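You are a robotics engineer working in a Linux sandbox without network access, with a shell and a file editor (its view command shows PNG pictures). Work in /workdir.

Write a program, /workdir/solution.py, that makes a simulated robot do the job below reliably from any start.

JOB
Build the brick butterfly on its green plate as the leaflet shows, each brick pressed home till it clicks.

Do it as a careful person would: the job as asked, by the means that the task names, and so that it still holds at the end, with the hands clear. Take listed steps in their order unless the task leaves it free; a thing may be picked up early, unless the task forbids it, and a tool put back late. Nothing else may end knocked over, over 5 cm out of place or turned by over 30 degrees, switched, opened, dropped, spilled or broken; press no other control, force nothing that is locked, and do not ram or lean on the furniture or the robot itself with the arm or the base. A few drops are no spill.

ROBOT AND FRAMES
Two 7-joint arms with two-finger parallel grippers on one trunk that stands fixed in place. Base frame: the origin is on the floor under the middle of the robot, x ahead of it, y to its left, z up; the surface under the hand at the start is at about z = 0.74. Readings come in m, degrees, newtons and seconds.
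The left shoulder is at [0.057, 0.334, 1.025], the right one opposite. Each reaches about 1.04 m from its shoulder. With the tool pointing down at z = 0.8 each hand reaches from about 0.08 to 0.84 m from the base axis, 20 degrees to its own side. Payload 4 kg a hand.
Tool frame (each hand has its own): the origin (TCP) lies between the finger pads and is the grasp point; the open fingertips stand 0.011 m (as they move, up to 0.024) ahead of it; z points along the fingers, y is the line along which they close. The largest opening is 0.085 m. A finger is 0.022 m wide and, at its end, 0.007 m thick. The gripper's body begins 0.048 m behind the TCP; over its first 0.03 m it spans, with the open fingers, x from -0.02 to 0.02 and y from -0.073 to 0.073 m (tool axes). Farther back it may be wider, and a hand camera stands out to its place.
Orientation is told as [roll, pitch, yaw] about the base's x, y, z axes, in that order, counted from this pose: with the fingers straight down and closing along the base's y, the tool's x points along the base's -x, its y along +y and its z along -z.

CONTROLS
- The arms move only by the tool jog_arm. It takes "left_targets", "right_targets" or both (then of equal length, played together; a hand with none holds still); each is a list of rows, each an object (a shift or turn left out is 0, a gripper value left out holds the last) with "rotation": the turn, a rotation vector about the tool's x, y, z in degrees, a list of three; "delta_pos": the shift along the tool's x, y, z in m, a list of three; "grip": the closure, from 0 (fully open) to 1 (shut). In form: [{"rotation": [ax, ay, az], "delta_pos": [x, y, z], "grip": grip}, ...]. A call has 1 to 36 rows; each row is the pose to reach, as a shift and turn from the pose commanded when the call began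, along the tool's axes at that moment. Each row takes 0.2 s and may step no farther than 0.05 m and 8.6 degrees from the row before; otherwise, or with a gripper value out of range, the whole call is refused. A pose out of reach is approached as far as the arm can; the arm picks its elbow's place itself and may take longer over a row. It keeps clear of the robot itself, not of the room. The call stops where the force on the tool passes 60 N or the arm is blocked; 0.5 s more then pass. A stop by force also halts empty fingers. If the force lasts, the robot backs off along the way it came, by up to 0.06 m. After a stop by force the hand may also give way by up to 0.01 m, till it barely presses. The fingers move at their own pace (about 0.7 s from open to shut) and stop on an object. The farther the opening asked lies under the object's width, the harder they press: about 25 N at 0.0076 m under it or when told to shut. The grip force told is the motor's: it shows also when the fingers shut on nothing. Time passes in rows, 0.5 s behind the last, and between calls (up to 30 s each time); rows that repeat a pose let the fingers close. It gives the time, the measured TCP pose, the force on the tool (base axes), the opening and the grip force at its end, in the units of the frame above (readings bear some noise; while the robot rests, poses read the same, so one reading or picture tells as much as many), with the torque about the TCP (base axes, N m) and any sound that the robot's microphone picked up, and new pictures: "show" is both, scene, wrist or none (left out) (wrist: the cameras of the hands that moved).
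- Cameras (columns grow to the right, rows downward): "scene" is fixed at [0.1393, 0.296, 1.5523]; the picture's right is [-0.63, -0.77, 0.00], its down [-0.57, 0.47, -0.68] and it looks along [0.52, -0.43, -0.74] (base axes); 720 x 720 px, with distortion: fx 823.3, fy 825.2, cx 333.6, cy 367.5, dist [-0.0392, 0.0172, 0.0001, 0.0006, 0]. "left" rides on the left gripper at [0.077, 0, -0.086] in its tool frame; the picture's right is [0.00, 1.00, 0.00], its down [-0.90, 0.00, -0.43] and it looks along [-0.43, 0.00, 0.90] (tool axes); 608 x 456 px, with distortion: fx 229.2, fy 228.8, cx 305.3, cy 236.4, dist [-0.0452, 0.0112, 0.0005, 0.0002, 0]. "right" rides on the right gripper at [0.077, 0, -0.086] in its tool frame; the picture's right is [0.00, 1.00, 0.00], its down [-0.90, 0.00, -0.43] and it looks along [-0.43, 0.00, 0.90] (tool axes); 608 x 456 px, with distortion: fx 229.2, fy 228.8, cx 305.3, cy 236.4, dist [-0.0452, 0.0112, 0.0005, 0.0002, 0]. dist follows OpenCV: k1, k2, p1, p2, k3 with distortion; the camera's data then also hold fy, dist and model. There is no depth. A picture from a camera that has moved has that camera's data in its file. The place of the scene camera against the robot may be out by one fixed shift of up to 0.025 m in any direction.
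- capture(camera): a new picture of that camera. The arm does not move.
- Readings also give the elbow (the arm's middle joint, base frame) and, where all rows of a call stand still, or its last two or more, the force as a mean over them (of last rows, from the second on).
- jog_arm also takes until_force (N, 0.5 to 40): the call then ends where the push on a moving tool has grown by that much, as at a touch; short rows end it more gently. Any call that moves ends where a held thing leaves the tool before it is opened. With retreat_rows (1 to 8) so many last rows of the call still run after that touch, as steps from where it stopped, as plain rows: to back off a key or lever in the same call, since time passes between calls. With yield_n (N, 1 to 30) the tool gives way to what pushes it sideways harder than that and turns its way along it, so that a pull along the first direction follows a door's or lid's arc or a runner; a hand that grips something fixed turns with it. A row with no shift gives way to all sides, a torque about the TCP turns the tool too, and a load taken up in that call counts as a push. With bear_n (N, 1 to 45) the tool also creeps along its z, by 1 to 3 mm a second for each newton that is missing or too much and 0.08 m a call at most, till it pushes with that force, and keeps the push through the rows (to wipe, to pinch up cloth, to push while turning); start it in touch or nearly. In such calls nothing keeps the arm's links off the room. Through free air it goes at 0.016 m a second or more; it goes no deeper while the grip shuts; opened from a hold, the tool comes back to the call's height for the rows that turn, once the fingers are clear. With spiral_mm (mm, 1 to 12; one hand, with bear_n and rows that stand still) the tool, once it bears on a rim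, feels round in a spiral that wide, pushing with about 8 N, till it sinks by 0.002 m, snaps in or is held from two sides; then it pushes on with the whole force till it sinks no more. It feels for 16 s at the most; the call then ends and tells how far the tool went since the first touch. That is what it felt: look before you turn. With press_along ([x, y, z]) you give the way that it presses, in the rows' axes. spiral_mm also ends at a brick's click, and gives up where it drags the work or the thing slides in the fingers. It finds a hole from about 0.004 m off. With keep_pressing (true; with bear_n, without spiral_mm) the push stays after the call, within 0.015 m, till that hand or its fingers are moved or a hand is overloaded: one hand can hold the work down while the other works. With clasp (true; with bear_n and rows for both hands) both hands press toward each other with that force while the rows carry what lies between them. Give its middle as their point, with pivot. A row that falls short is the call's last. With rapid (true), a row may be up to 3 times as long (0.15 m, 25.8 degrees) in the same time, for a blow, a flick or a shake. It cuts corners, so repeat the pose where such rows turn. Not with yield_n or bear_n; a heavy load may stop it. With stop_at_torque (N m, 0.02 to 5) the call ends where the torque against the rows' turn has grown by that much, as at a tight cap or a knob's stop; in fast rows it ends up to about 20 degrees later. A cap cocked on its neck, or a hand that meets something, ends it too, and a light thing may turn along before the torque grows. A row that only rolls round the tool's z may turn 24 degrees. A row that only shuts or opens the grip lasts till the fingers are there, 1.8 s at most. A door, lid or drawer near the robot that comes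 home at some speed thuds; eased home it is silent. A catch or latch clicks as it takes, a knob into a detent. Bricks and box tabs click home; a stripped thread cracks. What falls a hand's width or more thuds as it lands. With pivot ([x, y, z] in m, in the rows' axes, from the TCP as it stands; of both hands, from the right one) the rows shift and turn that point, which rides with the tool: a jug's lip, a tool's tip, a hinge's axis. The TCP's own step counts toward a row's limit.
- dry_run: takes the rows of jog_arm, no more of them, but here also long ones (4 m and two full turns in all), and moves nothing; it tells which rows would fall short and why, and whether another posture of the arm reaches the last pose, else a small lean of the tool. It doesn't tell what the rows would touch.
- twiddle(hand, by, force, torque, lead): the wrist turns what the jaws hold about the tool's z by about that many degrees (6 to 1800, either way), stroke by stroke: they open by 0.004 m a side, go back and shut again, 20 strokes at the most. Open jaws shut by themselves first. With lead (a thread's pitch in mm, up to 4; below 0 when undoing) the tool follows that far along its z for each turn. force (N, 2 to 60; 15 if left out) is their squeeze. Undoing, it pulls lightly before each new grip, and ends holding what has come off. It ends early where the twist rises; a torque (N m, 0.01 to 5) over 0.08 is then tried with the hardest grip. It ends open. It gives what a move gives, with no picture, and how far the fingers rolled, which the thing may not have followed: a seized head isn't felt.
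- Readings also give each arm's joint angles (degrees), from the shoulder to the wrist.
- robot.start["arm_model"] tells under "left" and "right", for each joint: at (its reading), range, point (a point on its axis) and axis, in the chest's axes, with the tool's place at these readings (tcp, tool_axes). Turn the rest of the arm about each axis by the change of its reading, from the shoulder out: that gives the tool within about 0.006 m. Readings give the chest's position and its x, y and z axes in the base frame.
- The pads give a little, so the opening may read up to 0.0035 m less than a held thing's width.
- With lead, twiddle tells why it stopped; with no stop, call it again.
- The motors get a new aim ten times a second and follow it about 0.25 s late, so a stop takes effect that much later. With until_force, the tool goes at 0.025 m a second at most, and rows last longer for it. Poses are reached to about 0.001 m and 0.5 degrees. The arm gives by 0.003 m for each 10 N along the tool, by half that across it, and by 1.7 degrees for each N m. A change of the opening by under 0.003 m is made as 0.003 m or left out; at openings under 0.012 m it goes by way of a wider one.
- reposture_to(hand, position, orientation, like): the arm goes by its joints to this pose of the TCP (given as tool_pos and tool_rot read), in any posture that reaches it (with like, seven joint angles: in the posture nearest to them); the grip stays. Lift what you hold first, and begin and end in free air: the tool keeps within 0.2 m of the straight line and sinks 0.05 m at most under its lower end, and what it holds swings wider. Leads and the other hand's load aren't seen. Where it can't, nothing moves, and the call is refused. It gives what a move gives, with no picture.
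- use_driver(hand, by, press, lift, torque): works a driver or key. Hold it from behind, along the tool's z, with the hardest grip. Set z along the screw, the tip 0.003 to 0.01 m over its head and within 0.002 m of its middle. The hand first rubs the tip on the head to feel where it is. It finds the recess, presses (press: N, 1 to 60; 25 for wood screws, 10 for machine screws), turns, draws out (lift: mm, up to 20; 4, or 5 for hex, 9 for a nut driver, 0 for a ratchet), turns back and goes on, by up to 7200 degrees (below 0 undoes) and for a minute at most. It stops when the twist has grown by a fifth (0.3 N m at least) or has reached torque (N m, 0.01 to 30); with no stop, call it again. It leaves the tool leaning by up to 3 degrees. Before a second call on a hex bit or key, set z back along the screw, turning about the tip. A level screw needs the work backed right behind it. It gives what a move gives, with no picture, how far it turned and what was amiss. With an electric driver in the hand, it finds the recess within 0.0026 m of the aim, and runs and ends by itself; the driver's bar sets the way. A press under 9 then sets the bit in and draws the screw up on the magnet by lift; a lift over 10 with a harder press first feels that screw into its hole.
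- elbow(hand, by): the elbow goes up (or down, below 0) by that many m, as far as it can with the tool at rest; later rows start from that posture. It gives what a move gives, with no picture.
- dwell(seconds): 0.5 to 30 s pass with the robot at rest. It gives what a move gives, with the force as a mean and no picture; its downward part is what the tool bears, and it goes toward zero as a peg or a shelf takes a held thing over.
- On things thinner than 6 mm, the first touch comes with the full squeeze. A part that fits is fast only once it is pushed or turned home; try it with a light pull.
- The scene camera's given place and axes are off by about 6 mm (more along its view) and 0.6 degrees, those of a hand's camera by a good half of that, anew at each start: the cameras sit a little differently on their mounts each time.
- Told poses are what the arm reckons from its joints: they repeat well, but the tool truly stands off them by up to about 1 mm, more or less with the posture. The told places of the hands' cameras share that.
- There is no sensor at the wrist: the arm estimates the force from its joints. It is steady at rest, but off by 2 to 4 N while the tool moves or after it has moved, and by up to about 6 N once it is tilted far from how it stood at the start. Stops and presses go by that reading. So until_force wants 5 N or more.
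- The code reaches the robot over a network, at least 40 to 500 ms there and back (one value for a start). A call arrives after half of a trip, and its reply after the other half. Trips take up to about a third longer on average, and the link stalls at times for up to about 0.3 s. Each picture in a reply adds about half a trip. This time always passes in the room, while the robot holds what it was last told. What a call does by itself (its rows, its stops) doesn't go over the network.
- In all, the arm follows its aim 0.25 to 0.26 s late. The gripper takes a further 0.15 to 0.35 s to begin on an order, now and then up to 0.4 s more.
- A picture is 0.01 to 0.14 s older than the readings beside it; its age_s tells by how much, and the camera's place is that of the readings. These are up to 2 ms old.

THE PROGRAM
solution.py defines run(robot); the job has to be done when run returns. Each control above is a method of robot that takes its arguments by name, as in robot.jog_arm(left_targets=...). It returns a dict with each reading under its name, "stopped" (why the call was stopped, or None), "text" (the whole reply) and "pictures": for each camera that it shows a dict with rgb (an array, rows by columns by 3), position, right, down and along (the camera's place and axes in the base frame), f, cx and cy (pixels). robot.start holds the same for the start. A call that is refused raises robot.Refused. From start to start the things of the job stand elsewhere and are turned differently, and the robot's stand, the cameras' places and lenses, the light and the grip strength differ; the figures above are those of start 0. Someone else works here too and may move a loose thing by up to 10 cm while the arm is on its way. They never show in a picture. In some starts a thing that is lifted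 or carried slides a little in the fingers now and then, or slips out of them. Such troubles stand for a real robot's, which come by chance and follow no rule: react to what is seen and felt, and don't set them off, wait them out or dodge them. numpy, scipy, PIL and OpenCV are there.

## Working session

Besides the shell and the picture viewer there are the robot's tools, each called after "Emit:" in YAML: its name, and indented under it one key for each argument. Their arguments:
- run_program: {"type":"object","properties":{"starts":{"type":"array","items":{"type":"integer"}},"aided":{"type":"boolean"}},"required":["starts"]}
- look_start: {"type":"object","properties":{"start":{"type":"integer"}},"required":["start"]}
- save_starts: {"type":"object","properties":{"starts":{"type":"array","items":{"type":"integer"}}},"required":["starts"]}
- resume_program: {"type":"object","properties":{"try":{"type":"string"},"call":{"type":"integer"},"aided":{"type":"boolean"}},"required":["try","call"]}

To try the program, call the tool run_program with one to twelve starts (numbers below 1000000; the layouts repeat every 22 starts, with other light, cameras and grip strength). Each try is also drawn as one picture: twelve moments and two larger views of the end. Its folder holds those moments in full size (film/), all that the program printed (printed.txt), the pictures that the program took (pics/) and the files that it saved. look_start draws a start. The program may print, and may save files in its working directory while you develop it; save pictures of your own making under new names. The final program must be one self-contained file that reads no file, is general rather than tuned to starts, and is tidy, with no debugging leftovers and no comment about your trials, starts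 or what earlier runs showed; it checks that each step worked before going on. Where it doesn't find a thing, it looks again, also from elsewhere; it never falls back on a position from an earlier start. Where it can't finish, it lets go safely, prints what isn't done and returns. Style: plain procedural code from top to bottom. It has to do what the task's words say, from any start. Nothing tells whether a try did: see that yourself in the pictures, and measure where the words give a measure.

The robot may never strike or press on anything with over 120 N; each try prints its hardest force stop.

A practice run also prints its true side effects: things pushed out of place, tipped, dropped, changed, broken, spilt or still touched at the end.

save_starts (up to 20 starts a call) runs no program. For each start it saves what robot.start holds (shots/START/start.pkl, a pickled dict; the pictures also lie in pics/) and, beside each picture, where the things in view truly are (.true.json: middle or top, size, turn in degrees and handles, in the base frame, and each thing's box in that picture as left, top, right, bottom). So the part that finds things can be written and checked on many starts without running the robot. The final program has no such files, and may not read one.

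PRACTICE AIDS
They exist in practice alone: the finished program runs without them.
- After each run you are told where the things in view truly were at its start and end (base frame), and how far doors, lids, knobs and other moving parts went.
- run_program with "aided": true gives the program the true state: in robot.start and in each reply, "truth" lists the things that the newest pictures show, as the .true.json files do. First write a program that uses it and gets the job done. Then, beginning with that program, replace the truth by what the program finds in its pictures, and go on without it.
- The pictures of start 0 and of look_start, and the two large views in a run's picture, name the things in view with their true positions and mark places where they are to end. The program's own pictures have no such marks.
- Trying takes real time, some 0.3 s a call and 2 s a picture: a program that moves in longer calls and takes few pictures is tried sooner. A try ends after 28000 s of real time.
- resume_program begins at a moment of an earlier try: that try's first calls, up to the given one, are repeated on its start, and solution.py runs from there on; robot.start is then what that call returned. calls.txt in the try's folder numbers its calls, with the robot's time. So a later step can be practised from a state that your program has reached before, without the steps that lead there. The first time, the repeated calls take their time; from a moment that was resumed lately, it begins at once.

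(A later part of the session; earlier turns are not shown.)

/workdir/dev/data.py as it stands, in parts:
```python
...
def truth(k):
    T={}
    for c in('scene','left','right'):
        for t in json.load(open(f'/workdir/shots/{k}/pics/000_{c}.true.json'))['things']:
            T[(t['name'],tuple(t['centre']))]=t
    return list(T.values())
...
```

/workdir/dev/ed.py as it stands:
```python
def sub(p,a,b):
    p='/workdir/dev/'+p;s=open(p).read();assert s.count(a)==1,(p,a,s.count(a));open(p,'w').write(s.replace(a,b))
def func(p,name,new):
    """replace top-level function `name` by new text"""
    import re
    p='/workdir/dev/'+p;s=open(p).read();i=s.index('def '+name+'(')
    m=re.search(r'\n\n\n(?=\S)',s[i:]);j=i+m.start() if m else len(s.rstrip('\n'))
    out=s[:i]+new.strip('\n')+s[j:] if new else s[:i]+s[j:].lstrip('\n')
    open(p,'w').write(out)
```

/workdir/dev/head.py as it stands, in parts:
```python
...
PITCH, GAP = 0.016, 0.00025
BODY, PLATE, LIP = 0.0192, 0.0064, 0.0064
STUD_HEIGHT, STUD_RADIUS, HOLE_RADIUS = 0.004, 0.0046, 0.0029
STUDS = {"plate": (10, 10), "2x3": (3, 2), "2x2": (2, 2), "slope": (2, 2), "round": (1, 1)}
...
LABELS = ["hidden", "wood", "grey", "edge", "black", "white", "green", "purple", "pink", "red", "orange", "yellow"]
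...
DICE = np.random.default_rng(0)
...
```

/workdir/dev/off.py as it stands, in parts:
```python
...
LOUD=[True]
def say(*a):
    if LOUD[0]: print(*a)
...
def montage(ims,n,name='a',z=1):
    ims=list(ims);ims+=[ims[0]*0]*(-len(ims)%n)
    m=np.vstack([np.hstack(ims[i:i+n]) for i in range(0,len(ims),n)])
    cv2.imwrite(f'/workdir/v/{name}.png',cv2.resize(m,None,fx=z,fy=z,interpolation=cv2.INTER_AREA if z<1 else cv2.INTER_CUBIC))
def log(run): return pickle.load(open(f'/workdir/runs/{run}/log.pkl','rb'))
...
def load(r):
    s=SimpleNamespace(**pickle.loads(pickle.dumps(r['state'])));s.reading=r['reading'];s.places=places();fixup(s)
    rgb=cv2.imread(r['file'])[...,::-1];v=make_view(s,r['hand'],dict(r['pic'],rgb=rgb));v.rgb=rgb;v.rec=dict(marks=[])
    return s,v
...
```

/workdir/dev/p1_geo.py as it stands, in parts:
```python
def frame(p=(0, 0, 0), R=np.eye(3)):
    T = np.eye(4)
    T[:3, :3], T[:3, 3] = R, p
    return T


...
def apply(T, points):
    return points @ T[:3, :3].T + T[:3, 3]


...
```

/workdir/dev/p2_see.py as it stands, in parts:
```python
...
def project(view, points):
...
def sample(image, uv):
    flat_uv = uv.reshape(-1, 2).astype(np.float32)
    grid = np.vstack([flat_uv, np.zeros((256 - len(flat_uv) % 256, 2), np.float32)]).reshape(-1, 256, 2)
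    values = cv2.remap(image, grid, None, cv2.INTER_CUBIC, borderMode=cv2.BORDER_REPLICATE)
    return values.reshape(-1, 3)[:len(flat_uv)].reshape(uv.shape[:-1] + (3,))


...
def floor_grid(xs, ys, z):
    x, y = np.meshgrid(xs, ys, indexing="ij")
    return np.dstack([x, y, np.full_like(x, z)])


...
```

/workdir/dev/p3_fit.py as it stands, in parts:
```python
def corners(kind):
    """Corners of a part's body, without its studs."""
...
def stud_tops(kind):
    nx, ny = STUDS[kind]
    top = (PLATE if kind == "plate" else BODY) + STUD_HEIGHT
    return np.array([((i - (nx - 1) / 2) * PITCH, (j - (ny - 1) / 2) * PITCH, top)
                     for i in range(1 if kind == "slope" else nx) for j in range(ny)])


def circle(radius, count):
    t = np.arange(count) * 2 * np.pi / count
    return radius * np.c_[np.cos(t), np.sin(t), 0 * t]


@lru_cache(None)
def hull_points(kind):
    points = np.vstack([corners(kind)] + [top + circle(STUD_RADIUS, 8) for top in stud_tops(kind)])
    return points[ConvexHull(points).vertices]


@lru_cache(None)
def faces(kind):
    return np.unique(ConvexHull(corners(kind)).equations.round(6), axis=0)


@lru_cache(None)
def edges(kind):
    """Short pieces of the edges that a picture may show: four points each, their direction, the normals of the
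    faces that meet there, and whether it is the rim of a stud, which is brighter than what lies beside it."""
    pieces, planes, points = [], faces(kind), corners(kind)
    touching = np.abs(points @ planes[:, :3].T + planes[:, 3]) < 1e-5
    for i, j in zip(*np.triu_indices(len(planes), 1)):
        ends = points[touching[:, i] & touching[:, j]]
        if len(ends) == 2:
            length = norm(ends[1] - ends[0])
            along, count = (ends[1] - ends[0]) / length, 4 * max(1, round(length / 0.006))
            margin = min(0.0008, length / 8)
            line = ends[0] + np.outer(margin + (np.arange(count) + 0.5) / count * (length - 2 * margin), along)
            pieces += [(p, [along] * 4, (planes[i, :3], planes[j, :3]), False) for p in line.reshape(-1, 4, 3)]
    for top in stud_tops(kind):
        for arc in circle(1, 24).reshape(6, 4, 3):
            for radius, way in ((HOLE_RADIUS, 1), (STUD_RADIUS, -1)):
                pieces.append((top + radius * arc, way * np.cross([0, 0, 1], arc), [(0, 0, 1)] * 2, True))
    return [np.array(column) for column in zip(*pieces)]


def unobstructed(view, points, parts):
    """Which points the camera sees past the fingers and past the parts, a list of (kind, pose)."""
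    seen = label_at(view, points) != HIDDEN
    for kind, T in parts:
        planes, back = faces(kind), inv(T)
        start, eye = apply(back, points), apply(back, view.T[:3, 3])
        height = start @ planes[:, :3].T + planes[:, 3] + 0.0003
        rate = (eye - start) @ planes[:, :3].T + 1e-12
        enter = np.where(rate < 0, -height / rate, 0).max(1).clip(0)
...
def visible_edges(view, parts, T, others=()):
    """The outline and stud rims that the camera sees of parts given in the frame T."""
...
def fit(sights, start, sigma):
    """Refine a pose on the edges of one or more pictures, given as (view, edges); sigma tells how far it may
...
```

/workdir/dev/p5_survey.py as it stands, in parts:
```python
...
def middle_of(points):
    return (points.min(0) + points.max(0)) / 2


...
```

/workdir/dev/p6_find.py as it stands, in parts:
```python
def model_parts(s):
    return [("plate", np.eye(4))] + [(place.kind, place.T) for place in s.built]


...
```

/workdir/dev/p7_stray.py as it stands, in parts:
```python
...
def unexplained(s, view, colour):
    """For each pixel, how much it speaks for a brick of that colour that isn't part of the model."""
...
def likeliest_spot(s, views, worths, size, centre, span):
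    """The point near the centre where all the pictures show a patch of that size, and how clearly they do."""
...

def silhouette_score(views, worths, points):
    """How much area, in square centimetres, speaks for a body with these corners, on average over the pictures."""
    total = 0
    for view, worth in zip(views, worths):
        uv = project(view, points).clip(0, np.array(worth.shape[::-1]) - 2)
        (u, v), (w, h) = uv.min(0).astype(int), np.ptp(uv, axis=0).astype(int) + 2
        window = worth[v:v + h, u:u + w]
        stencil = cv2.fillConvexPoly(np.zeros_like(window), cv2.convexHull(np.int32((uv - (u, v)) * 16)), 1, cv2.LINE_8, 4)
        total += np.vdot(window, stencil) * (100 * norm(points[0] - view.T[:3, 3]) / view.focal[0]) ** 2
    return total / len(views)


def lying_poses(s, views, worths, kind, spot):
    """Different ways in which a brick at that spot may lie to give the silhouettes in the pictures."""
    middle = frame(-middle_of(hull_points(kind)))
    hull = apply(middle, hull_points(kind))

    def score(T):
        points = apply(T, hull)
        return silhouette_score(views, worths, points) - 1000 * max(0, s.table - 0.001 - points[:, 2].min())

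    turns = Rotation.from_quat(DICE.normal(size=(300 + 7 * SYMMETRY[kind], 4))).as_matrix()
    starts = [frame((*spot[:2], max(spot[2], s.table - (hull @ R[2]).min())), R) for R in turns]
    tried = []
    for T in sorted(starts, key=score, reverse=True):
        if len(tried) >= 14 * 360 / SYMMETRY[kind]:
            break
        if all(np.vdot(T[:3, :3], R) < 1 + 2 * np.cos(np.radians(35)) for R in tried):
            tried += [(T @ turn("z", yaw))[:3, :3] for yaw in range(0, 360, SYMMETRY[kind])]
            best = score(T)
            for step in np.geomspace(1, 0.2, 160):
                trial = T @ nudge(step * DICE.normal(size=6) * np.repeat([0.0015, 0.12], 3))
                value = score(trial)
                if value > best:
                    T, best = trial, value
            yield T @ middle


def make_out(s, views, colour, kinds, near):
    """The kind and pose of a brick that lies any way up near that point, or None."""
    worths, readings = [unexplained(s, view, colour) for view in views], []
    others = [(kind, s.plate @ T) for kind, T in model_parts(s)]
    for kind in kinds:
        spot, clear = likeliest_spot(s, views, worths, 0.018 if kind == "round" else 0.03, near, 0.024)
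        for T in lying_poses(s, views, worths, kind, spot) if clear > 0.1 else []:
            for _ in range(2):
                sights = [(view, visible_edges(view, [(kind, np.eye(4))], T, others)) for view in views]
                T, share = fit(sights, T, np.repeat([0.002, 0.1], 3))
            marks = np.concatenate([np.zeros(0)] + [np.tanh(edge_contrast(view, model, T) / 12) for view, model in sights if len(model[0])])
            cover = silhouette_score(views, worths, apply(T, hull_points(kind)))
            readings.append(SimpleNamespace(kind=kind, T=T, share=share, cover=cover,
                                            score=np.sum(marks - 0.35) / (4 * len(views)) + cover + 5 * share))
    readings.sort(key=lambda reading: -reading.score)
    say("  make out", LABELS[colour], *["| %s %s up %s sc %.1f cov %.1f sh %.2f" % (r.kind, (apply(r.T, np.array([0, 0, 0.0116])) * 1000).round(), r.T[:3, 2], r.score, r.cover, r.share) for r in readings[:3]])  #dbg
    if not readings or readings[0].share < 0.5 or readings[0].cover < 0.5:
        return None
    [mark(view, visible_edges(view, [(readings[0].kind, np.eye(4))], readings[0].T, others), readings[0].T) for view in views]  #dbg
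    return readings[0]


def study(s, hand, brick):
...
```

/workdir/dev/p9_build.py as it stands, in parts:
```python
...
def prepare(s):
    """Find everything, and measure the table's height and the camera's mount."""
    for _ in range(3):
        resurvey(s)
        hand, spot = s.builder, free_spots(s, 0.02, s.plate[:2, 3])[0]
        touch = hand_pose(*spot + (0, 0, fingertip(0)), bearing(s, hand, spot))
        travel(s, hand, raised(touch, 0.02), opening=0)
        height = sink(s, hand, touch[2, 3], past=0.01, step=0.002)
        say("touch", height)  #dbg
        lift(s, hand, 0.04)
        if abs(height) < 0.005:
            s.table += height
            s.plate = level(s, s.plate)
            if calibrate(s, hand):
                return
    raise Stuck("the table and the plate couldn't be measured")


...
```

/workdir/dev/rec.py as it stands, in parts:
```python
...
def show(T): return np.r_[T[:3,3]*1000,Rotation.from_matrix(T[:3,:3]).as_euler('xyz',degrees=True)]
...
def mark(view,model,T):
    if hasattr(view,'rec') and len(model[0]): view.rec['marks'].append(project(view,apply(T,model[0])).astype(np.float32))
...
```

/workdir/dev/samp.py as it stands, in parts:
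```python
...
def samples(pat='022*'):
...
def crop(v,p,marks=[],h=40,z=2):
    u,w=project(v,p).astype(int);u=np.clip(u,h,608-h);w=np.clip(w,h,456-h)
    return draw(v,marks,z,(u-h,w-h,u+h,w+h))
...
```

View /workdir/v/a.png

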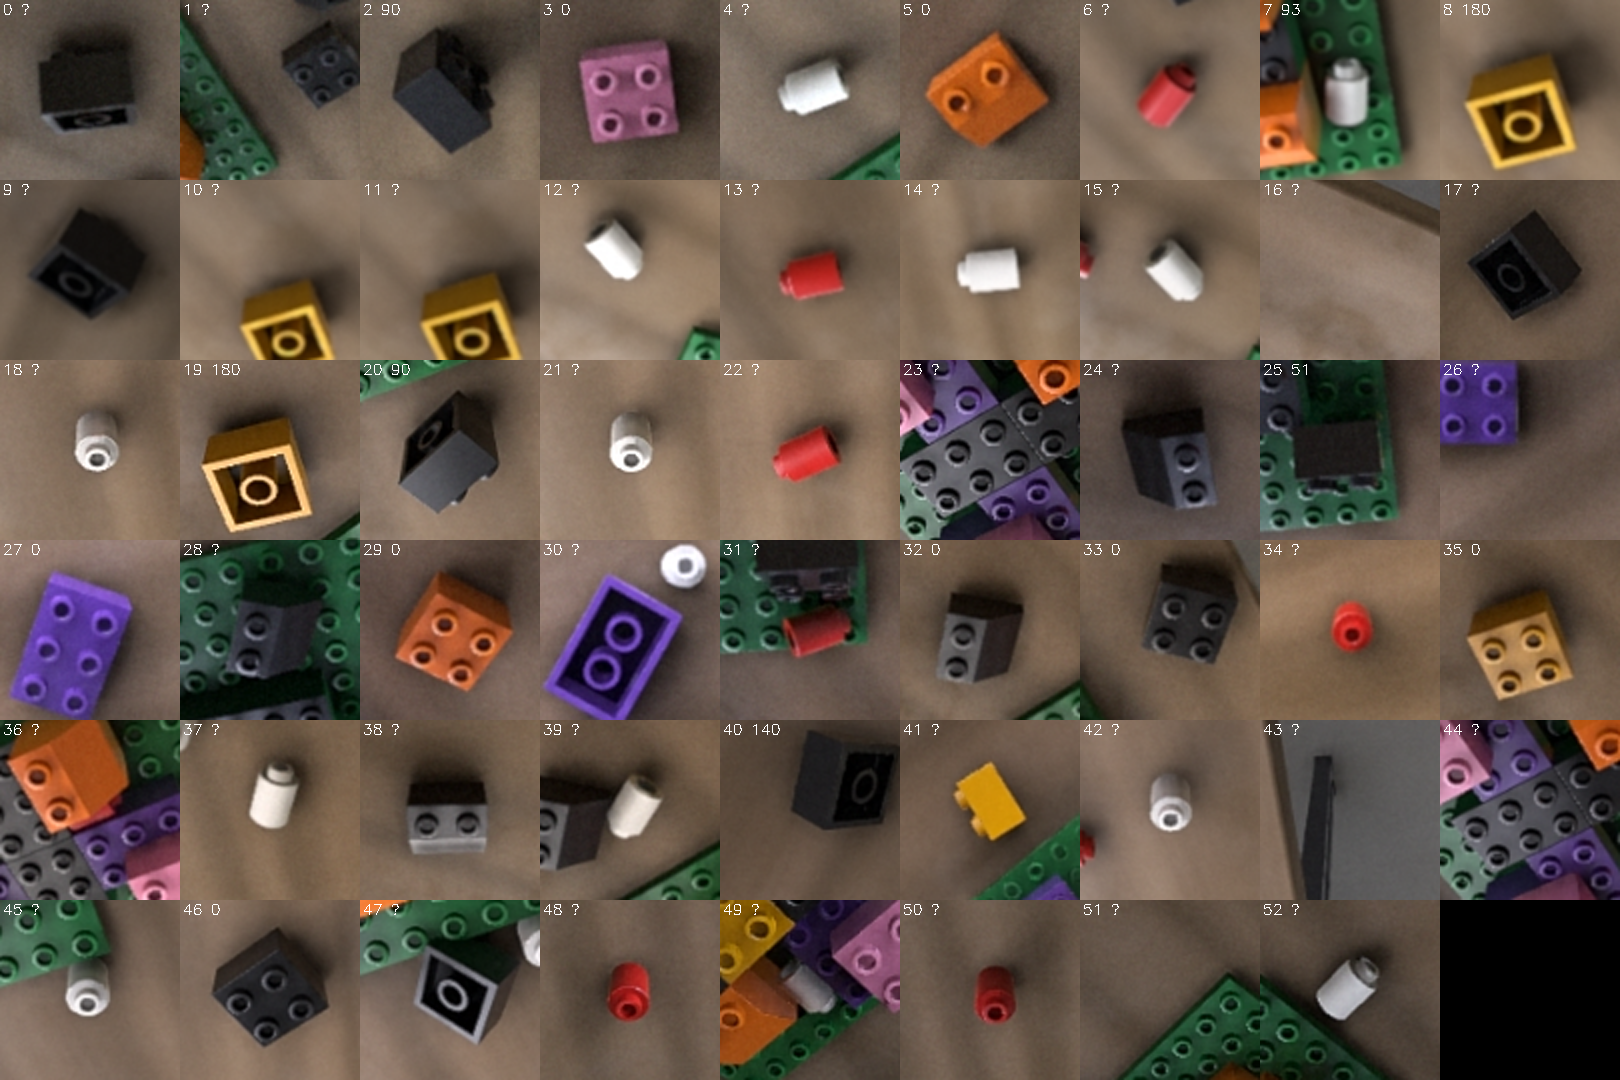

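```bash
cd /workdir/dev
python - <<'E'
from ed import *
func('p3_fit.py','edges','''
@lru_cache(None)
def edges(kind):
    """Short pieces of the edges that a picture may show: four points each, their direction, the normals of the
    faces that meet there, and whether it is a rim, of a stud or underneath, which is brighter than what lies beside it."""
    pieces, planes, points = [], faces(kind), corners(kind)
    up, down = [(0, 0, 1)] * 2, [(0, 0, -1)] * 2

    def add_line(start, end, normals, rim):
        length = norm(end - start)
        along, count = (end - start) / length, 4 * max(1, round(length / 0.006))
        margin = min(0.0008, length / 8)
        line = start + np.outer(margin + (np.arange(count) + 0.5) / count * (length - 2 * margin), along)
        pieces.extend((p, [along] * 4, normals, rim) for p in line.reshape(-1, 4, 3))

    def add_ring(centre, radius, way, normals):
        pieces.extend((centre + radius * arc, way * np.cross(normals[0], arc), normals, True) for arc in circle(1, 24).reshape(6, 4, 3))

    touching = np.abs(points @ planes[:, :3].T + planes[:, 3]) < 1e-5
    for i, j in zip(*np.triu_indices(len(planes), 1)):
        ends = points[touching[:, i] & touching[:, j]]
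        if len(ends) == 2:
            add_line(*ends, (planes[i, :3], planes[j, :3]), False)
    for top in stud_tops(kind):
        add_ring(top, HOLE_RADIUS, 1, up)
        add_ring(top, STUD_RADIUS, -1, up)
    if kind == "round":
        add_ring(np.zeros(3), STUD_RADIUS, 1, down)
    elif kind != "plate":
        x, y = (np.array(STUDS[kind]) - 1) * PITCH / 2 + STUD_RADIUS
        hollow = np.array([(x, y, 0), (x, -y, 0), (-x, -y, 0), (-x, y, 0)])
        for start, end in zip(hollow, np.roll(hollow, -1, 0)):
            add_line(start, end, down, True)
        for x in (np.arange(STUDS[kind][0] - 1) - (STUDS[kind][0] - 2) / 2) * PITCH:
            add_ring(np.array([x, 0, 0]), STUD_RADIUS, 1, down)
            add_ring(np.array([x, 0, 0]), TUBE_RADIUS, -1, down)
    return [np.array(column) for column in zip(*pieces)]
''')
sub('head.py',"STUD_HEIGHT, STUD_RADIUS, HOLE_RADIUS = 0.004, 0.0046, 0.0029","STUD_HEIGHT, STUD_RADIUS, HOLE_RADIUS, TUBE_RADIUS = 0.004, 0.0046, 0.0029, 0.0066")

func('p7_stray.py','silhouette_score','''
@lru_cache(None)
def surface(kind):
    """Points spread over a brick's faces and studs, and for each its normal times its area in square centimetres."""
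    hull = ConvexHull(corners(kind))
    triangles = hull.points[hull.simplices]
    areas = norm(np.cross(triangles[:, 1] - triangles[:, 0], triangles[:, 2] - triangles[:, 0]), axis=1) / 2e-4
    chosen = DICE.choice(len(areas), 6000, p=areas / areas.sum())
    points = np.einsum("nk,nkj->nj", DICE.dirichlet(np.ones(3), len(chosen)), triangles[chosen])
    groups = np.unique(np.c_[points // (0.009 if kind == "round" else 0.011), hull.equations[chosen, :3]].round(), axis=0, return_inverse=True)[1].ravel()
    totals = np.array([np.bincount(groups, column) for column in np.c_[points, hull.equations[chosen, :3], np.ones(len(chosen))].T]).T
    return totals[:, :3] / totals[:, 6:], totals[:, 3:6] * areas.sum() / len(chosen)


def close_up(s, view, worth, centre):
    """What a picture shows on a small square at the centre that faces the camera: how much each cell speaks for
    the brick, and how clear an edge of the brick is there, in each of eight directions."""
    sight = centre - view.T[:3, 3]
    T = frame(view.T[:3, 3], Rotation.align_vectors([sight], [view.T[:3, 2]])[0].as_matrix() @ view.T[:3, :3])
    steps = np.arange(-80, 80) * FINE
    points = apply(T, floor_grid(steps, steps, norm(sight)))
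    nearer = (T[:3, 3] + 0.92 * (points - T[:3, 3])).reshape(-1, 3)
    seen = unobstructed(view, nearer, [(kind, s.plate @ local) for kind, local in model_parts(s)]).reshape(160, 160)
    uv = project(view, points)
    worth = ndimage.map_coordinates(worth, uv.T[::-1], order=1).T * seen
    picture = np.log(sample(view.image, uv).clip(0) + 25)
    dx, dy = np.gradient(picture - cv2.GaussianBlur(picture, (0, 0), 3), axis=(0, 1))
    steep = np.sqrt((dx ** 2 + dy ** 2).mean(-1))
    angle = np.arctan2(2 * (dx * dy).sum(-1), (dx ** 2 - dy ** 2).sum(-1)) / 2
    clear = np.tanh(steep / P['steep']) * ndimage.maximum_filter(worth + 0.5, 5).clip(0, 1)
    lines = np.array([clear * np.sin(angle - k * np.pi / 8) ** P['sharp'] for k in range(8)])
    return SimpleNamespace(T=T, scale=norm(sight) / FINE, worth=worth, lines=lines, seen=seen)


def agreement(close_ups, kind, R, p):
    """For many poses at once, how well a brick's faces and edges agree with the pictures."""
    (points, areas), (marks, along, normals, rim) = surface(kind), edges(kind)
    lengths = 133 * norm(marks[:, 3] - marks[:, 0], axis=1)
    marks, along, total = marks.mean(1), along.mean(1), 0
    for shot in close_ups:
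        turned, shifted = shot.T[:3, :3].T @ R, apply(inv(shot.T), p)[:, :, None]
        toward = -np.einsum("nij,ni->nj", turned, shifted[..., 0] / norm(shifted, axis=1))

        def cells(local):
            c = turned @ local.T + shifted
            return (np.clip(c[:, k] / c[:, 2] * shot.scale + 80.5, 0, 159).astype(int) for k in (0, 1))

        total += (shot.worth[tuple(cells(points))] * (toward @ areas.T).clip(0)).sum(1) * P['cover']
        first, second = toward @ normals[:, 0].T, toward @ normals[:, 1].T
        shown = np.where(rim, first > 0.2, np.where(first * second < 0, 1, P['crease'] * (first > 0)))
        u, v = np.moveaxis(turned[:, :2] @ along.T, 1, 0)
        way = np.round(np.arctan2(v, u) * 8 / np.pi).astype(int) % 8
        total += (shot.spread[(way, *cells(marks))] * shown * np.hypot(u, v)) @ lengths
    return total / len(close_ups)
''')
func('p7_stray.py','lying_poses','''
def lying_poses(s, close_ups, kind, spot):
    """The few ways in which a brick near that spot may best lie, found by refining many guesses side by side."""
    middle = middle_of(hull_points(kind))
    R = Rotation.from_quat(DICE.normal(size=(P['n'], 4))).as_matrix()
    p = spot + DICE.normal(size=(len(R), 3)) * 0.005
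    for keep, tries, blur in P['plan']:
        for shot in close_ups:
            lines = ndimage.gaussian_filter(ndimage.maximum_filter(shot.lines, (1, blur, blur)), (0, blur / 3, blur / 3))
            shot.spread = (lines - P['base'] - P['local'] * lines.mean(0)) * shot.seen
        p[:, 2] = np.maximum(p[:, 2], s.table - 0.001 - (R[:, 2] @ (hull_points(kind) - middle).T).min(1))
        scores = agreement(close_ups, kind, R, p - R @ middle)
        order = np.argsort(-scores)
        bins = np.round(np.c_[R[order, :, 2], R[order, :, 0] * (kind != "round")] * P['bin'])
        best = order[np.sort(np.unique(bins, axis=0, return_index=True)[1])[:keep]]
        steps = DICE.normal(size=(len(best), tries, 6)) * blur * (np.arange(tries) > 0)[:, None]
        R = (R[best, None] @ Rotation.from_rotvec(P['rot'] * steps[..., 3:].reshape(-1, 3)).as_matrix().reshape(-1, tries, 3, 3)).reshape(-1, 3, 3)
        p = (p[best, None] + P['pos'] * steps[..., :3]).reshape(-1, 3)
    return [(frame(p, R) @ frame(-middle), score) for p, R, score in zip(p, R, scores[best])]
''')
func('p7_stray.py','make_out','''
def make_out(s, views, colour, kinds, near):
    """The kind and pose of a brick that lies any way up near that point, or None."""
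    worths, readings = [unexplained(s, view, colour) for view in views], []
    others = [(kind, s.plate @ T) for kind, T in model_parts(s)]
    spot, clear = likeliest_spot(s, views, worths, 0.018 if kinds == ["round"] else 0.03, near, 0.024)
    close_ups = [close_up(s, view, worth, spot) for view, worth in zip(views, worths)]
    for kind in kinds if clear > 0.1 else []:
        for T, first in lying_poses(s, close_ups, kind, spot):
            for _ in range(2):
                sights = [(view, visible_edges(view, [(kind, np.eye(4))], T, others)) for view in views]
                T, share = fit(sights, T, np.repeat([0.002, 0.1], 3))
            score = agreement(close_ups, kind, T[None, :3, :3], T[None, :3, 3])[0]
            readings.append(SimpleNamespace(kind=kind, T=T, share=share, first=first, score=score))
    readings.sort(key=lambda reading: -reading.score)
    say("  make out", LABELS[colour], *["| %s %s up %s sc %.1f (%.1f) sh %.2f" % (r.kind, (apply(r.T, np.array([0, 0, 0.0116])) * 1000).round(), r.T[:3, 2], r.score, r.first, r.share) for r in readings[:2]])  #dbg
    global READINGS; READINGS = readings  #dbg
    if not readings or readings[0].share < 0.5:
        return None
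    [mark(view, visible_edges(view, [(readings[0].kind, np.eye(4))], readings[0].T, others), readings[0].T) for view in views]  #dbg
    return readings[0]
''')
open('head.py','a').write('''

FINE = 0.0006
P = dict(steep=0.04, sharp=4, cover=1.0, crease=0.4, n=12000, base=0.15, local=0.5, bin=2.5, rot=0.022, pos=0.0003,
         plan=[(400, 16, 9), (300, 16, 7), (200, 16, 7), (120, 20, 5), (80, 24, 5), (50, 30, 3), (30, 30, 3), (6, 1, 3)])
''')
E
cat > t6.py <<'E'
from samp import *
import time
S=samples();good=[i for i in range(len(S)) if i not in(1,10,11,15,16,23,26,42,43,44,51,21,50)]
sel=[int(a) for a in sys.argv[1:]] or good
ims=[];LOUD[0]=False
for i in sel:
    x=S[i];sv=[load(r) for r in x.recs];s=sv[0][0];vs=[v for _,v in sv];t0=time.time()
    make_out(s,vs,x.colour,[x.kind],x.spot);rd=sys.modules['off'].READINGS
    if not rd: print(i,'none');continue
    r=rd[0];c=apply(r.T,np.array([0,0,.0116]))
    alt=next((q for q in rd if q.T[:3,2]@r.T[:3,2]<.9),None)
    print(i,LABELS[x.colour],x.kind,len(vs),'tilt %.0f low %.1f sc %.1f (%.1f) sh %.2f'%(np.degrees(np.arccos(r.T[2,2].clip(-1,1))),(apply(r.T,hull_points(x.kind))[:,2].min()-s.table)*1000,r.score,r.first,r.share),'alt %.1f %.2f'%(alt.score,alt.share) if alt else '',x.truth and (x.truth['tilt'],((c-x.truth['centre'])*1000).round()) or '','%.1fs'%(time.time()-t0))
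    for v in (vs[0],vs[len(vs)//2]):
        m=visible_edges(v,[(x.kind,np.eye(4))],r.T);im=crop(v,c,[project(v,apply(r.T,m[0]))],h=40,z=2);cv2.putText(im,str(i),(2,14),0,.5,(255,255,255),1);ims.append(im)
montage(ims,10)
E
python t6.py
```

```text
0 black slope 3 tilt 138 low -0.4 sc 18.2 (16.9) sh 0.89   2.0s
2 black 2x2 2 tilt 90 low -0.5 sc 18.4 (18.1) sh 0.66 alt 16.8 0.38 (90, array([-1., -1., -2.])) 1.5s
3 pink 2x2 2 tilt 4 low -0.4 sc 27.3 (26.8) sh 0.76  (0, array([-1., -1., -1.])) 1.4s
4 white round 3 tilt 91 low 0.4 sc 7.8 (7.4) sh 0.79 alt 7.2 0.75  1.1s
5 orange slope 2 tilt 1 low 1.2 sc 22.6 (22.2) sh 0.93 alt 21.6 0.41 (0, array([-0., -1.,  0.])) 1.0s
6 red round 4 tilt 90 low 1.5 sc 8.1 (7.4) sh 0.69 alt 7.6 0.60  1.7s
7 white round 4 tilt 83 low 10.6 sc 5.4 (5.4) sh 0.62 alt 5.3 0.60 (93, array([1., 4., 1.])) 1.5s
8 yellow 2x2 2 tilt 180 low 1.2 sc 29.2 (28.4) sh 0.89  (180, array([-0.,  1., -0.])) 1.3s
9 black slope 2 tilt 138 low -0.9 sc 22.2 (22.4) sh 0.68   1.0s
12 white round 4 tilt 92 low 0.4 sc 7.4 (7.2) sh 0.72 alt 7.1 0.42  1.8s
13 red round 4 tilt 90 low 0.9 sc 7.9 (7.9) sh 0.72 alt 7.3 0.66  1.6s
14 white round 4 tilt 76 low -2.7 sc 7.4 (7.5) sh 0.46 alt 7.3 0.85  1.5s
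17 black slope 4 tilt 140 low -2.3 sc 25.9 (25.2) sh 0.98   1.9s
18 white round 4 tilt 1 low -0.1 sc 6.6 (6.2) sh 0.88 alt 5.6 0.81  1.4s
19 yellow 2x2 4 tilt 180 low -0.0 sc 27.4 (27.0) sh 0.99  (180, array([-0., -0., -1.])) 2.4s
20 black 2x2 4 tilt 90 low -0.3 sc 18.1 (17.3) sh 0.68 alt 16.2 0.46 (90, array([-0., -0., -1.])) 2.4s
22 red round 4 tilt 91 low 0.1 sc 8.4 (7.7) sh 0.80 alt 8.0 0.76  1.5s
24 black slope 3 tilt 1 low 0.1 sc 18.4 (13.8) sh 0.89 alt 12.9 0.37  1.4s
25 black 2x2 4 tilt 52 low 6.3 sc 13.4 (13.8) sh 0.69  (51, array([ 0.,  1., -0.])) 2.0s
27 purple 2x3 4 tilt 0 low -0.3 sc 38.6 (33.5) sh 0.89  (0, array([-0.,  1., -1.])) 2.7s
28 black slope 4 tilt 1 low 10.3 sc 11.5 (10.7) sh 0.83 alt 11.0 0.32  1.7s
29 orange 2x2 4 tilt 0 low 0.1 sc 27.6 (27.2) sh 0.93  (0, array([ 0.,  1., -0.])) 2.1s
30 purple 2x3 4 tilt 169 low -3.9 sc 40.4 (40.2) sh 0.81   2.8s
31 red round 4 tilt 111 low 7.2 sc 7.5 (7.2) sh 0.84 alt 6.7 0.66  1.4s
32 black slope 4 tilt 1 low -0.4 sc 19.2 (15.7) sh 0.87 alt 14.4 0.38 (0, array([-0.,  0., -1.])) 2.2s
33 black 2x2 4 tilt 1 low -0.3 sc 22.9 (22.3) sh 0.86  (0, array([-0., -0., -1.])) 2.9s
34 red round 4 tilt 0 low -1.1 sc 7.0 (6.1) sh 0.77 alt 6.2 0.71  2.4s
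35 yellow 2x2 4 tilt 0 low -0.2 sc 27.2 (23.1) sh 0.96  (0, array([ 0., -0., -1.])) 3.5s
36 red round 4 tilt 78 low 13.5 sc 5.0 (5.2) sh 0.49 alt 4.8 0.51  2.3s
37 white round 2 tilt 89 low 0.6 sc 7.5 (7.9) sh 0.80 alt 7.5 0.76  1.2s
38 black slope 2 tilt 0 low 0.1 sc 12.9 (10.2) sh 0.85 alt 9.1 0.47  1.5s
39 white round 2 tilt 94 low 0.8 sc 7.3 (7.5) sh 0.82 alt 6.9 0.48  1.2s
40 black slope 2 tilt 140 low -0.6 sc 22.1 (22.0) sh 0.93  (140, array([-0., -0.,  0.])) 1.5s
41 yellow 2x2 2 tilt 81 low -1.9 sc 18.9 (19.4) sh 0.60   1.6s
45 white round 2 tilt 1 low 0.2 sc 6.6 (6.2) sh 0.88 alt 5.7 0.47  1.2s
46 black 2x2 2 tilt 1 low -0.6 sc 22.9 (19.9) sh 0.95  (0, array([ 0., -0., -1.])) 1.6s
47 black slope 2 tilt 147 low 0.0 sc 16.4 (17.5) sh 0.95   1.8s
48 red round 2 tilt 0 low 0.1 sc 8.0 (6.8) sh 0.93 alt 7.2 0.77  1.5s
49 white round 2 tilt 72 low 7.7 sc 3.7 (3.9) sh 0.50 alt 3.6 0.62  1.4s
52 white round 4 tilt 89 low 0.1 sc 8.1 (8.1) sh 0.88 alt 8.0 0.71  2.2s
```

View /workdir/v/a.png

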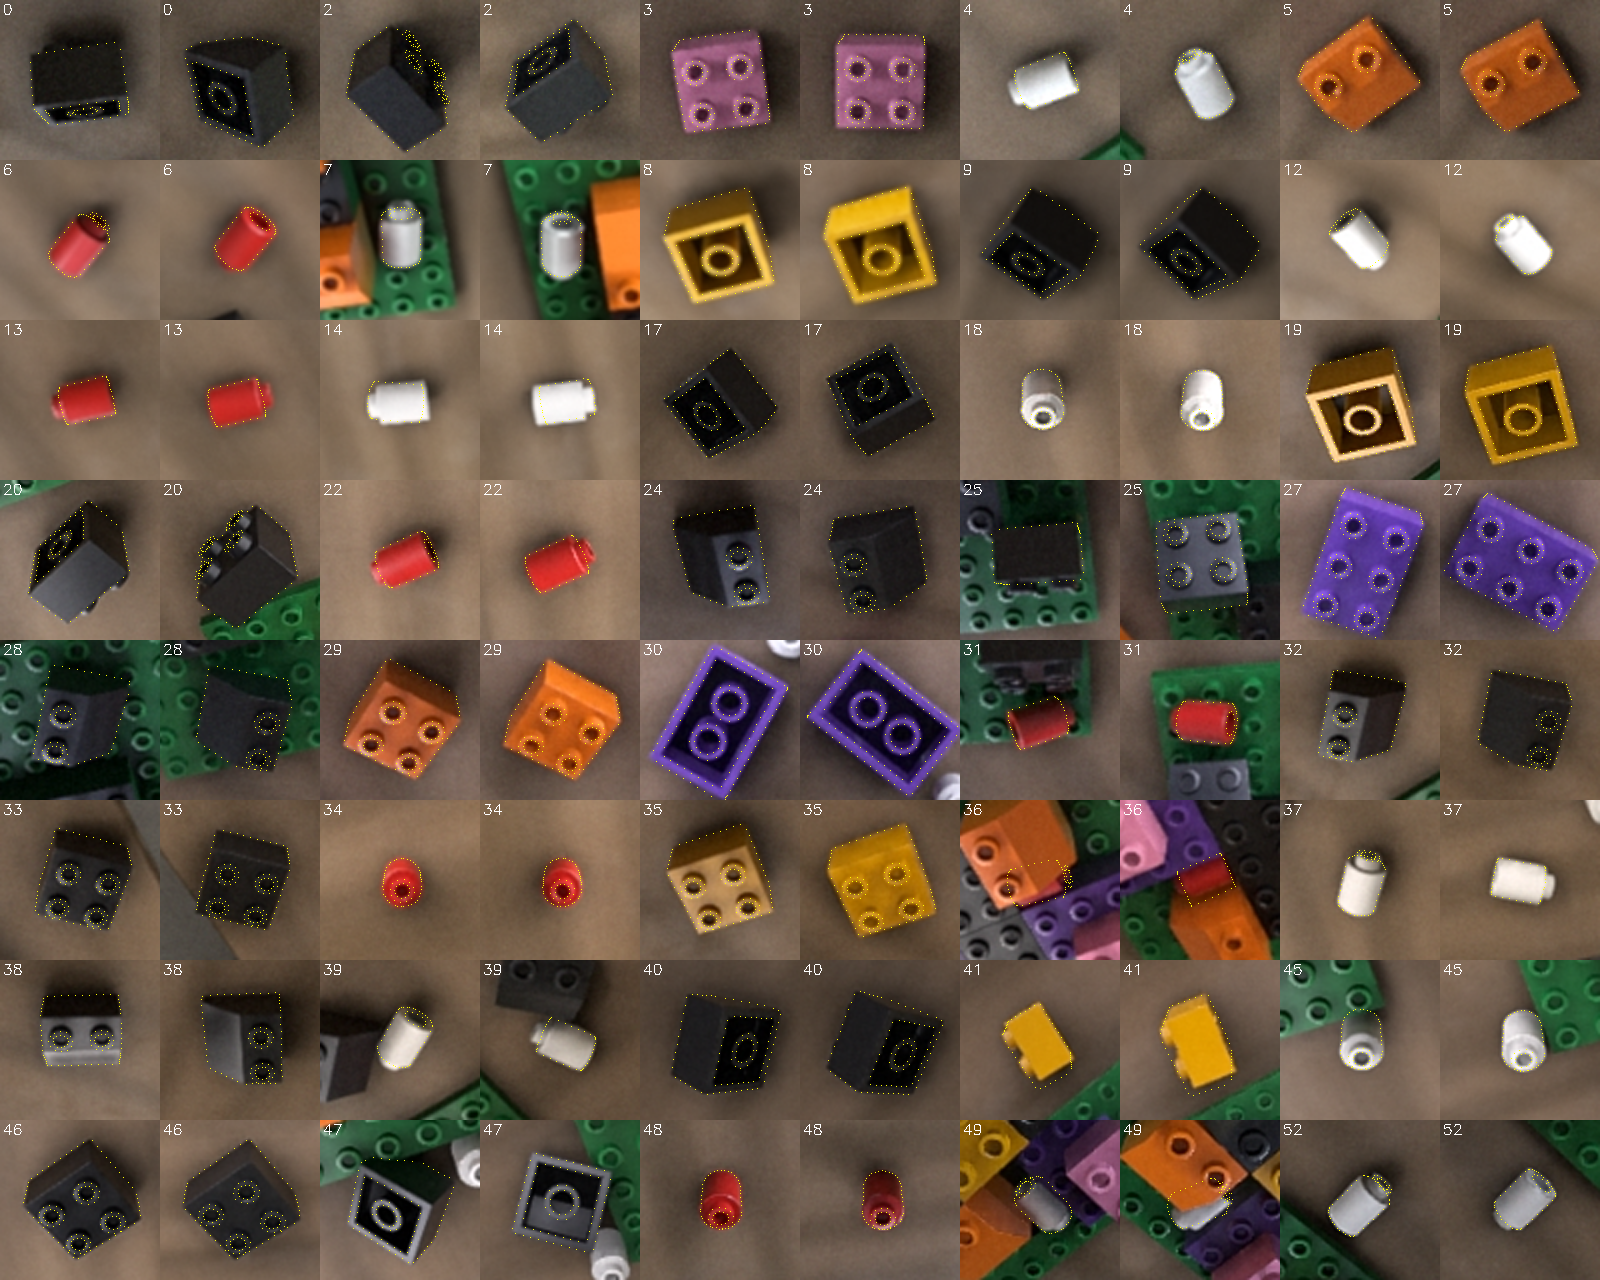

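```bash
cd /workdir/dev; python - <<'E'
from ed import *
func('p7_stray.py','surface','''
def surface(kind):
    """Points spread over a brick's faces and studs, and for each its normal times its area in square centimetres."""
    hull, tiles = ConvexHull(corners(kind)), []
    for (a, b, c), plane in zip(hull.points[hull.simplices], hull.equations):
        area = norm(np.cross(b - a, c - a)) / 2e-4
        n = int(np.ceil(np.sqrt(area / 0.7)))
        tiles += [(a + ((i + k / 3) * (b - a) + (j + k / 3) * (c - a)) / n, plane[:3] * area / n ** 2)
                  for k in (1, 2) for i in range(n) for j in range(n + 1 - k - i)]
    tiles += [(top + 0.002 * side - (0, 0, 0.0015), 0.4 * side) for top in stud_tops(kind) for side in circle(1, 4)]
    return [np.array(column) for column in zip(*tiles)]
''')
sub('p7_stray.py',"score = agreement(close_ups, kind, T[None, :3, :3], T[None, :3, 3])[0]","score = agreement(close_ups, kind, T[None, :3, :3], T[None, :3, 3])[0] * (1 + share)")
sub('p7_stray.py',"for _ in range(2):\n                sights","for _ in range(3):\n                sights")
sub('head.py',"(50, 30, 3), (30, 30, 3), (6, 1, 3)]","(50, 30, 3), (30, 30, 3), (20, 40, 3), (8, 1, 3)]")
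E
python t6.py 3 4 6 7 12 13 14 22 30 31 36 37 39 41 49 52 2 20 25 9; python - <<'E'
from off import *
print([len(surface(k)[0]) for k in ('round','2x2','2x3','slope')])
E
```

```text
3 pink 2x2 2 tilt 4 low 0.1 sc 50.0 (27.6) sh 0.80  (0, array([-1., -1.,  0.])) 2.3s
4 white round 3 tilt 90 low 0.6 sc 14.9 (7.5) sh 0.79 alt 11.8 0.56  1.8s
6 red round 4 tilt 89 low 1.4 sc 14.7 (8.2) sh 0.73 alt 12.5 0.64  2.4s
7 white round 4 tilt 92 low 11.2 sc 9.4 (6.0) sh 0.69 alt 8.2 0.52 (93, array([-0.,  0.,  0.])) 3.1s
12 white round 4 tilt 92 low 0.5 sc 13.4 (7.5) sh 0.73 alt 10.8 0.61  3.2s
13 red round 4 tilt 90 low 0.9 sc 14.0 (8.1) sh 0.72 alt 12.5 0.68  3.1s
14 white round 4 tilt 90 low 0.7 sc 14.5 (8.1) sh 0.87 alt 11.3 0.45  3.1s
22 red round 4 tilt 90 low 0.2 sc 16.5 (7.9) sh 0.84 alt 11.9 0.54  3.0s
30 purple 2x3 4 tilt 171 low -2.5 sc 75.5 (41.1) sh 0.85   5.4s
31 red round 4 tilt 110 low 7.1 sc 14.4 (7.1) sh 0.86 alt 10.4 0.36  2.6s
36 red round 4 tilt 80 low 13.4 sc 7.6 (5.3) sh 0.48 alt 7.1 0.43  2.9s
37 white round 2 tilt 89 low 0.6 sc 14.4 (8.4) sh 0.82 alt 13.3 0.74  1.5s
39 white round 2 tilt 85 low 1.7 sc 12.0 (7.8) sh 0.52 alt 10.4 0.47  0.9s
41 yellow 2x2 2 tilt 81 low -0.1 sc 32.8 (21.2) sh 0.65   1.5s
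49 white round 2 tilt 55 low 4.4 sc 7.0 (4.8) sh 0.43 alt 5.2 0.49  1.1s
52 white round 4 tilt 89 low 0.1 sc 16.1 (8.5) sh 0.89 alt 13.9 0.71  1.9s
2 black 2x2 2 tilt 90 low -0.5 sc 35.3 (20.5) sh 0.70 alt 27.7 0.44 (90, array([-1., -1., -2.])) 1.5s
20 black 2x2 4 tilt 89 low -0.1 sc 33.5 (18.8) sh 0.70 alt 25.4 0.46 (90, array([-0., -0., -1.])) 2.8s
25 black 2x2 4 tilt 52 low 6.3 sc 24.9 (15.7) sh 0.70  (51, array([ 0.,  1., -0.])) 2.7s
9 black slope 2 tilt 138 low -1.5 sc 38.9 (23.0) sh 0.68   1.4s
[64, 124, 160, 109]
```

View /workdir/v/a.png

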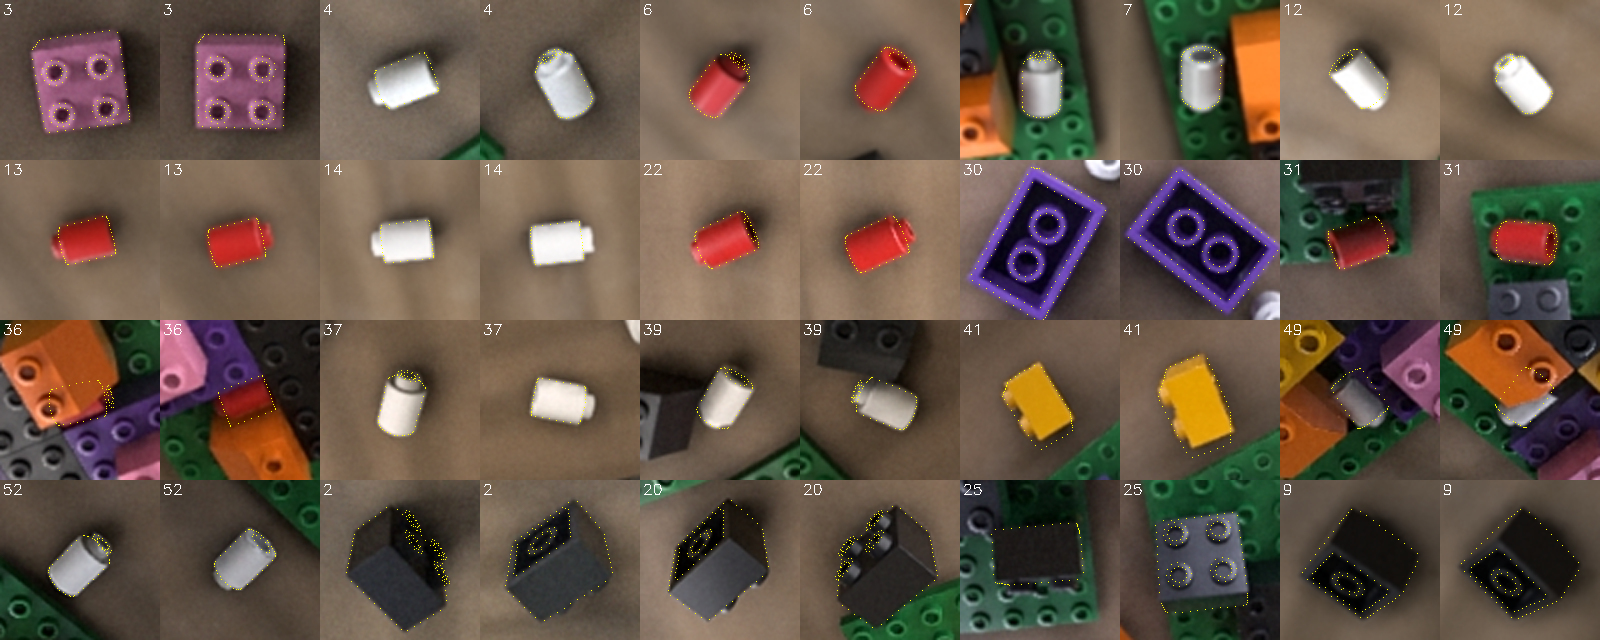

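```bash
cd /workdir/dev; python - <<'E'
from samp import *
S=samples();ims=[];LOUD[0]=False
for i in (30,41):
    x=S[i];sv=[load(r) for r in x.recs];s=sv[0][0];vs=[v for _,v in sv]
    r=make_out(s,vs,x.colour,[x.kind],x.spot);c=apply(r.T,np.array([0,0,.0116]));print(c*1000,x.spot*1000)
    for v in vs:
        print(show(v.T));m=visible_edges(v,[(x.kind,np.eye(4))],r.T);ims.append(crop(v,c,[project(v,apply(r.T,m[0]))],h=60,z=3))
montage(ims,4)
E
```

```text
[704.27  88.79 751.32] [707.  80. 753.]
[ 729.29   69.46  929.75  179.2    -0.09 -111.08]
[ 731.82   72.53  930.04  179.1     0.04 -102.35]
[714.37 104.13 929.95 179.31  -0.12 -12.2 ]
[710.55 105.65 929.85 179.1   -0.27  -3.44]
[ 790.28 -188.32  759.77] [ 789. -185.  789.]
[ 799.83 -192.8   988.45  179.09    0.02 -132.44]
[ 834.35 -213.74  958.14  169.      0.12 -123.34]
```

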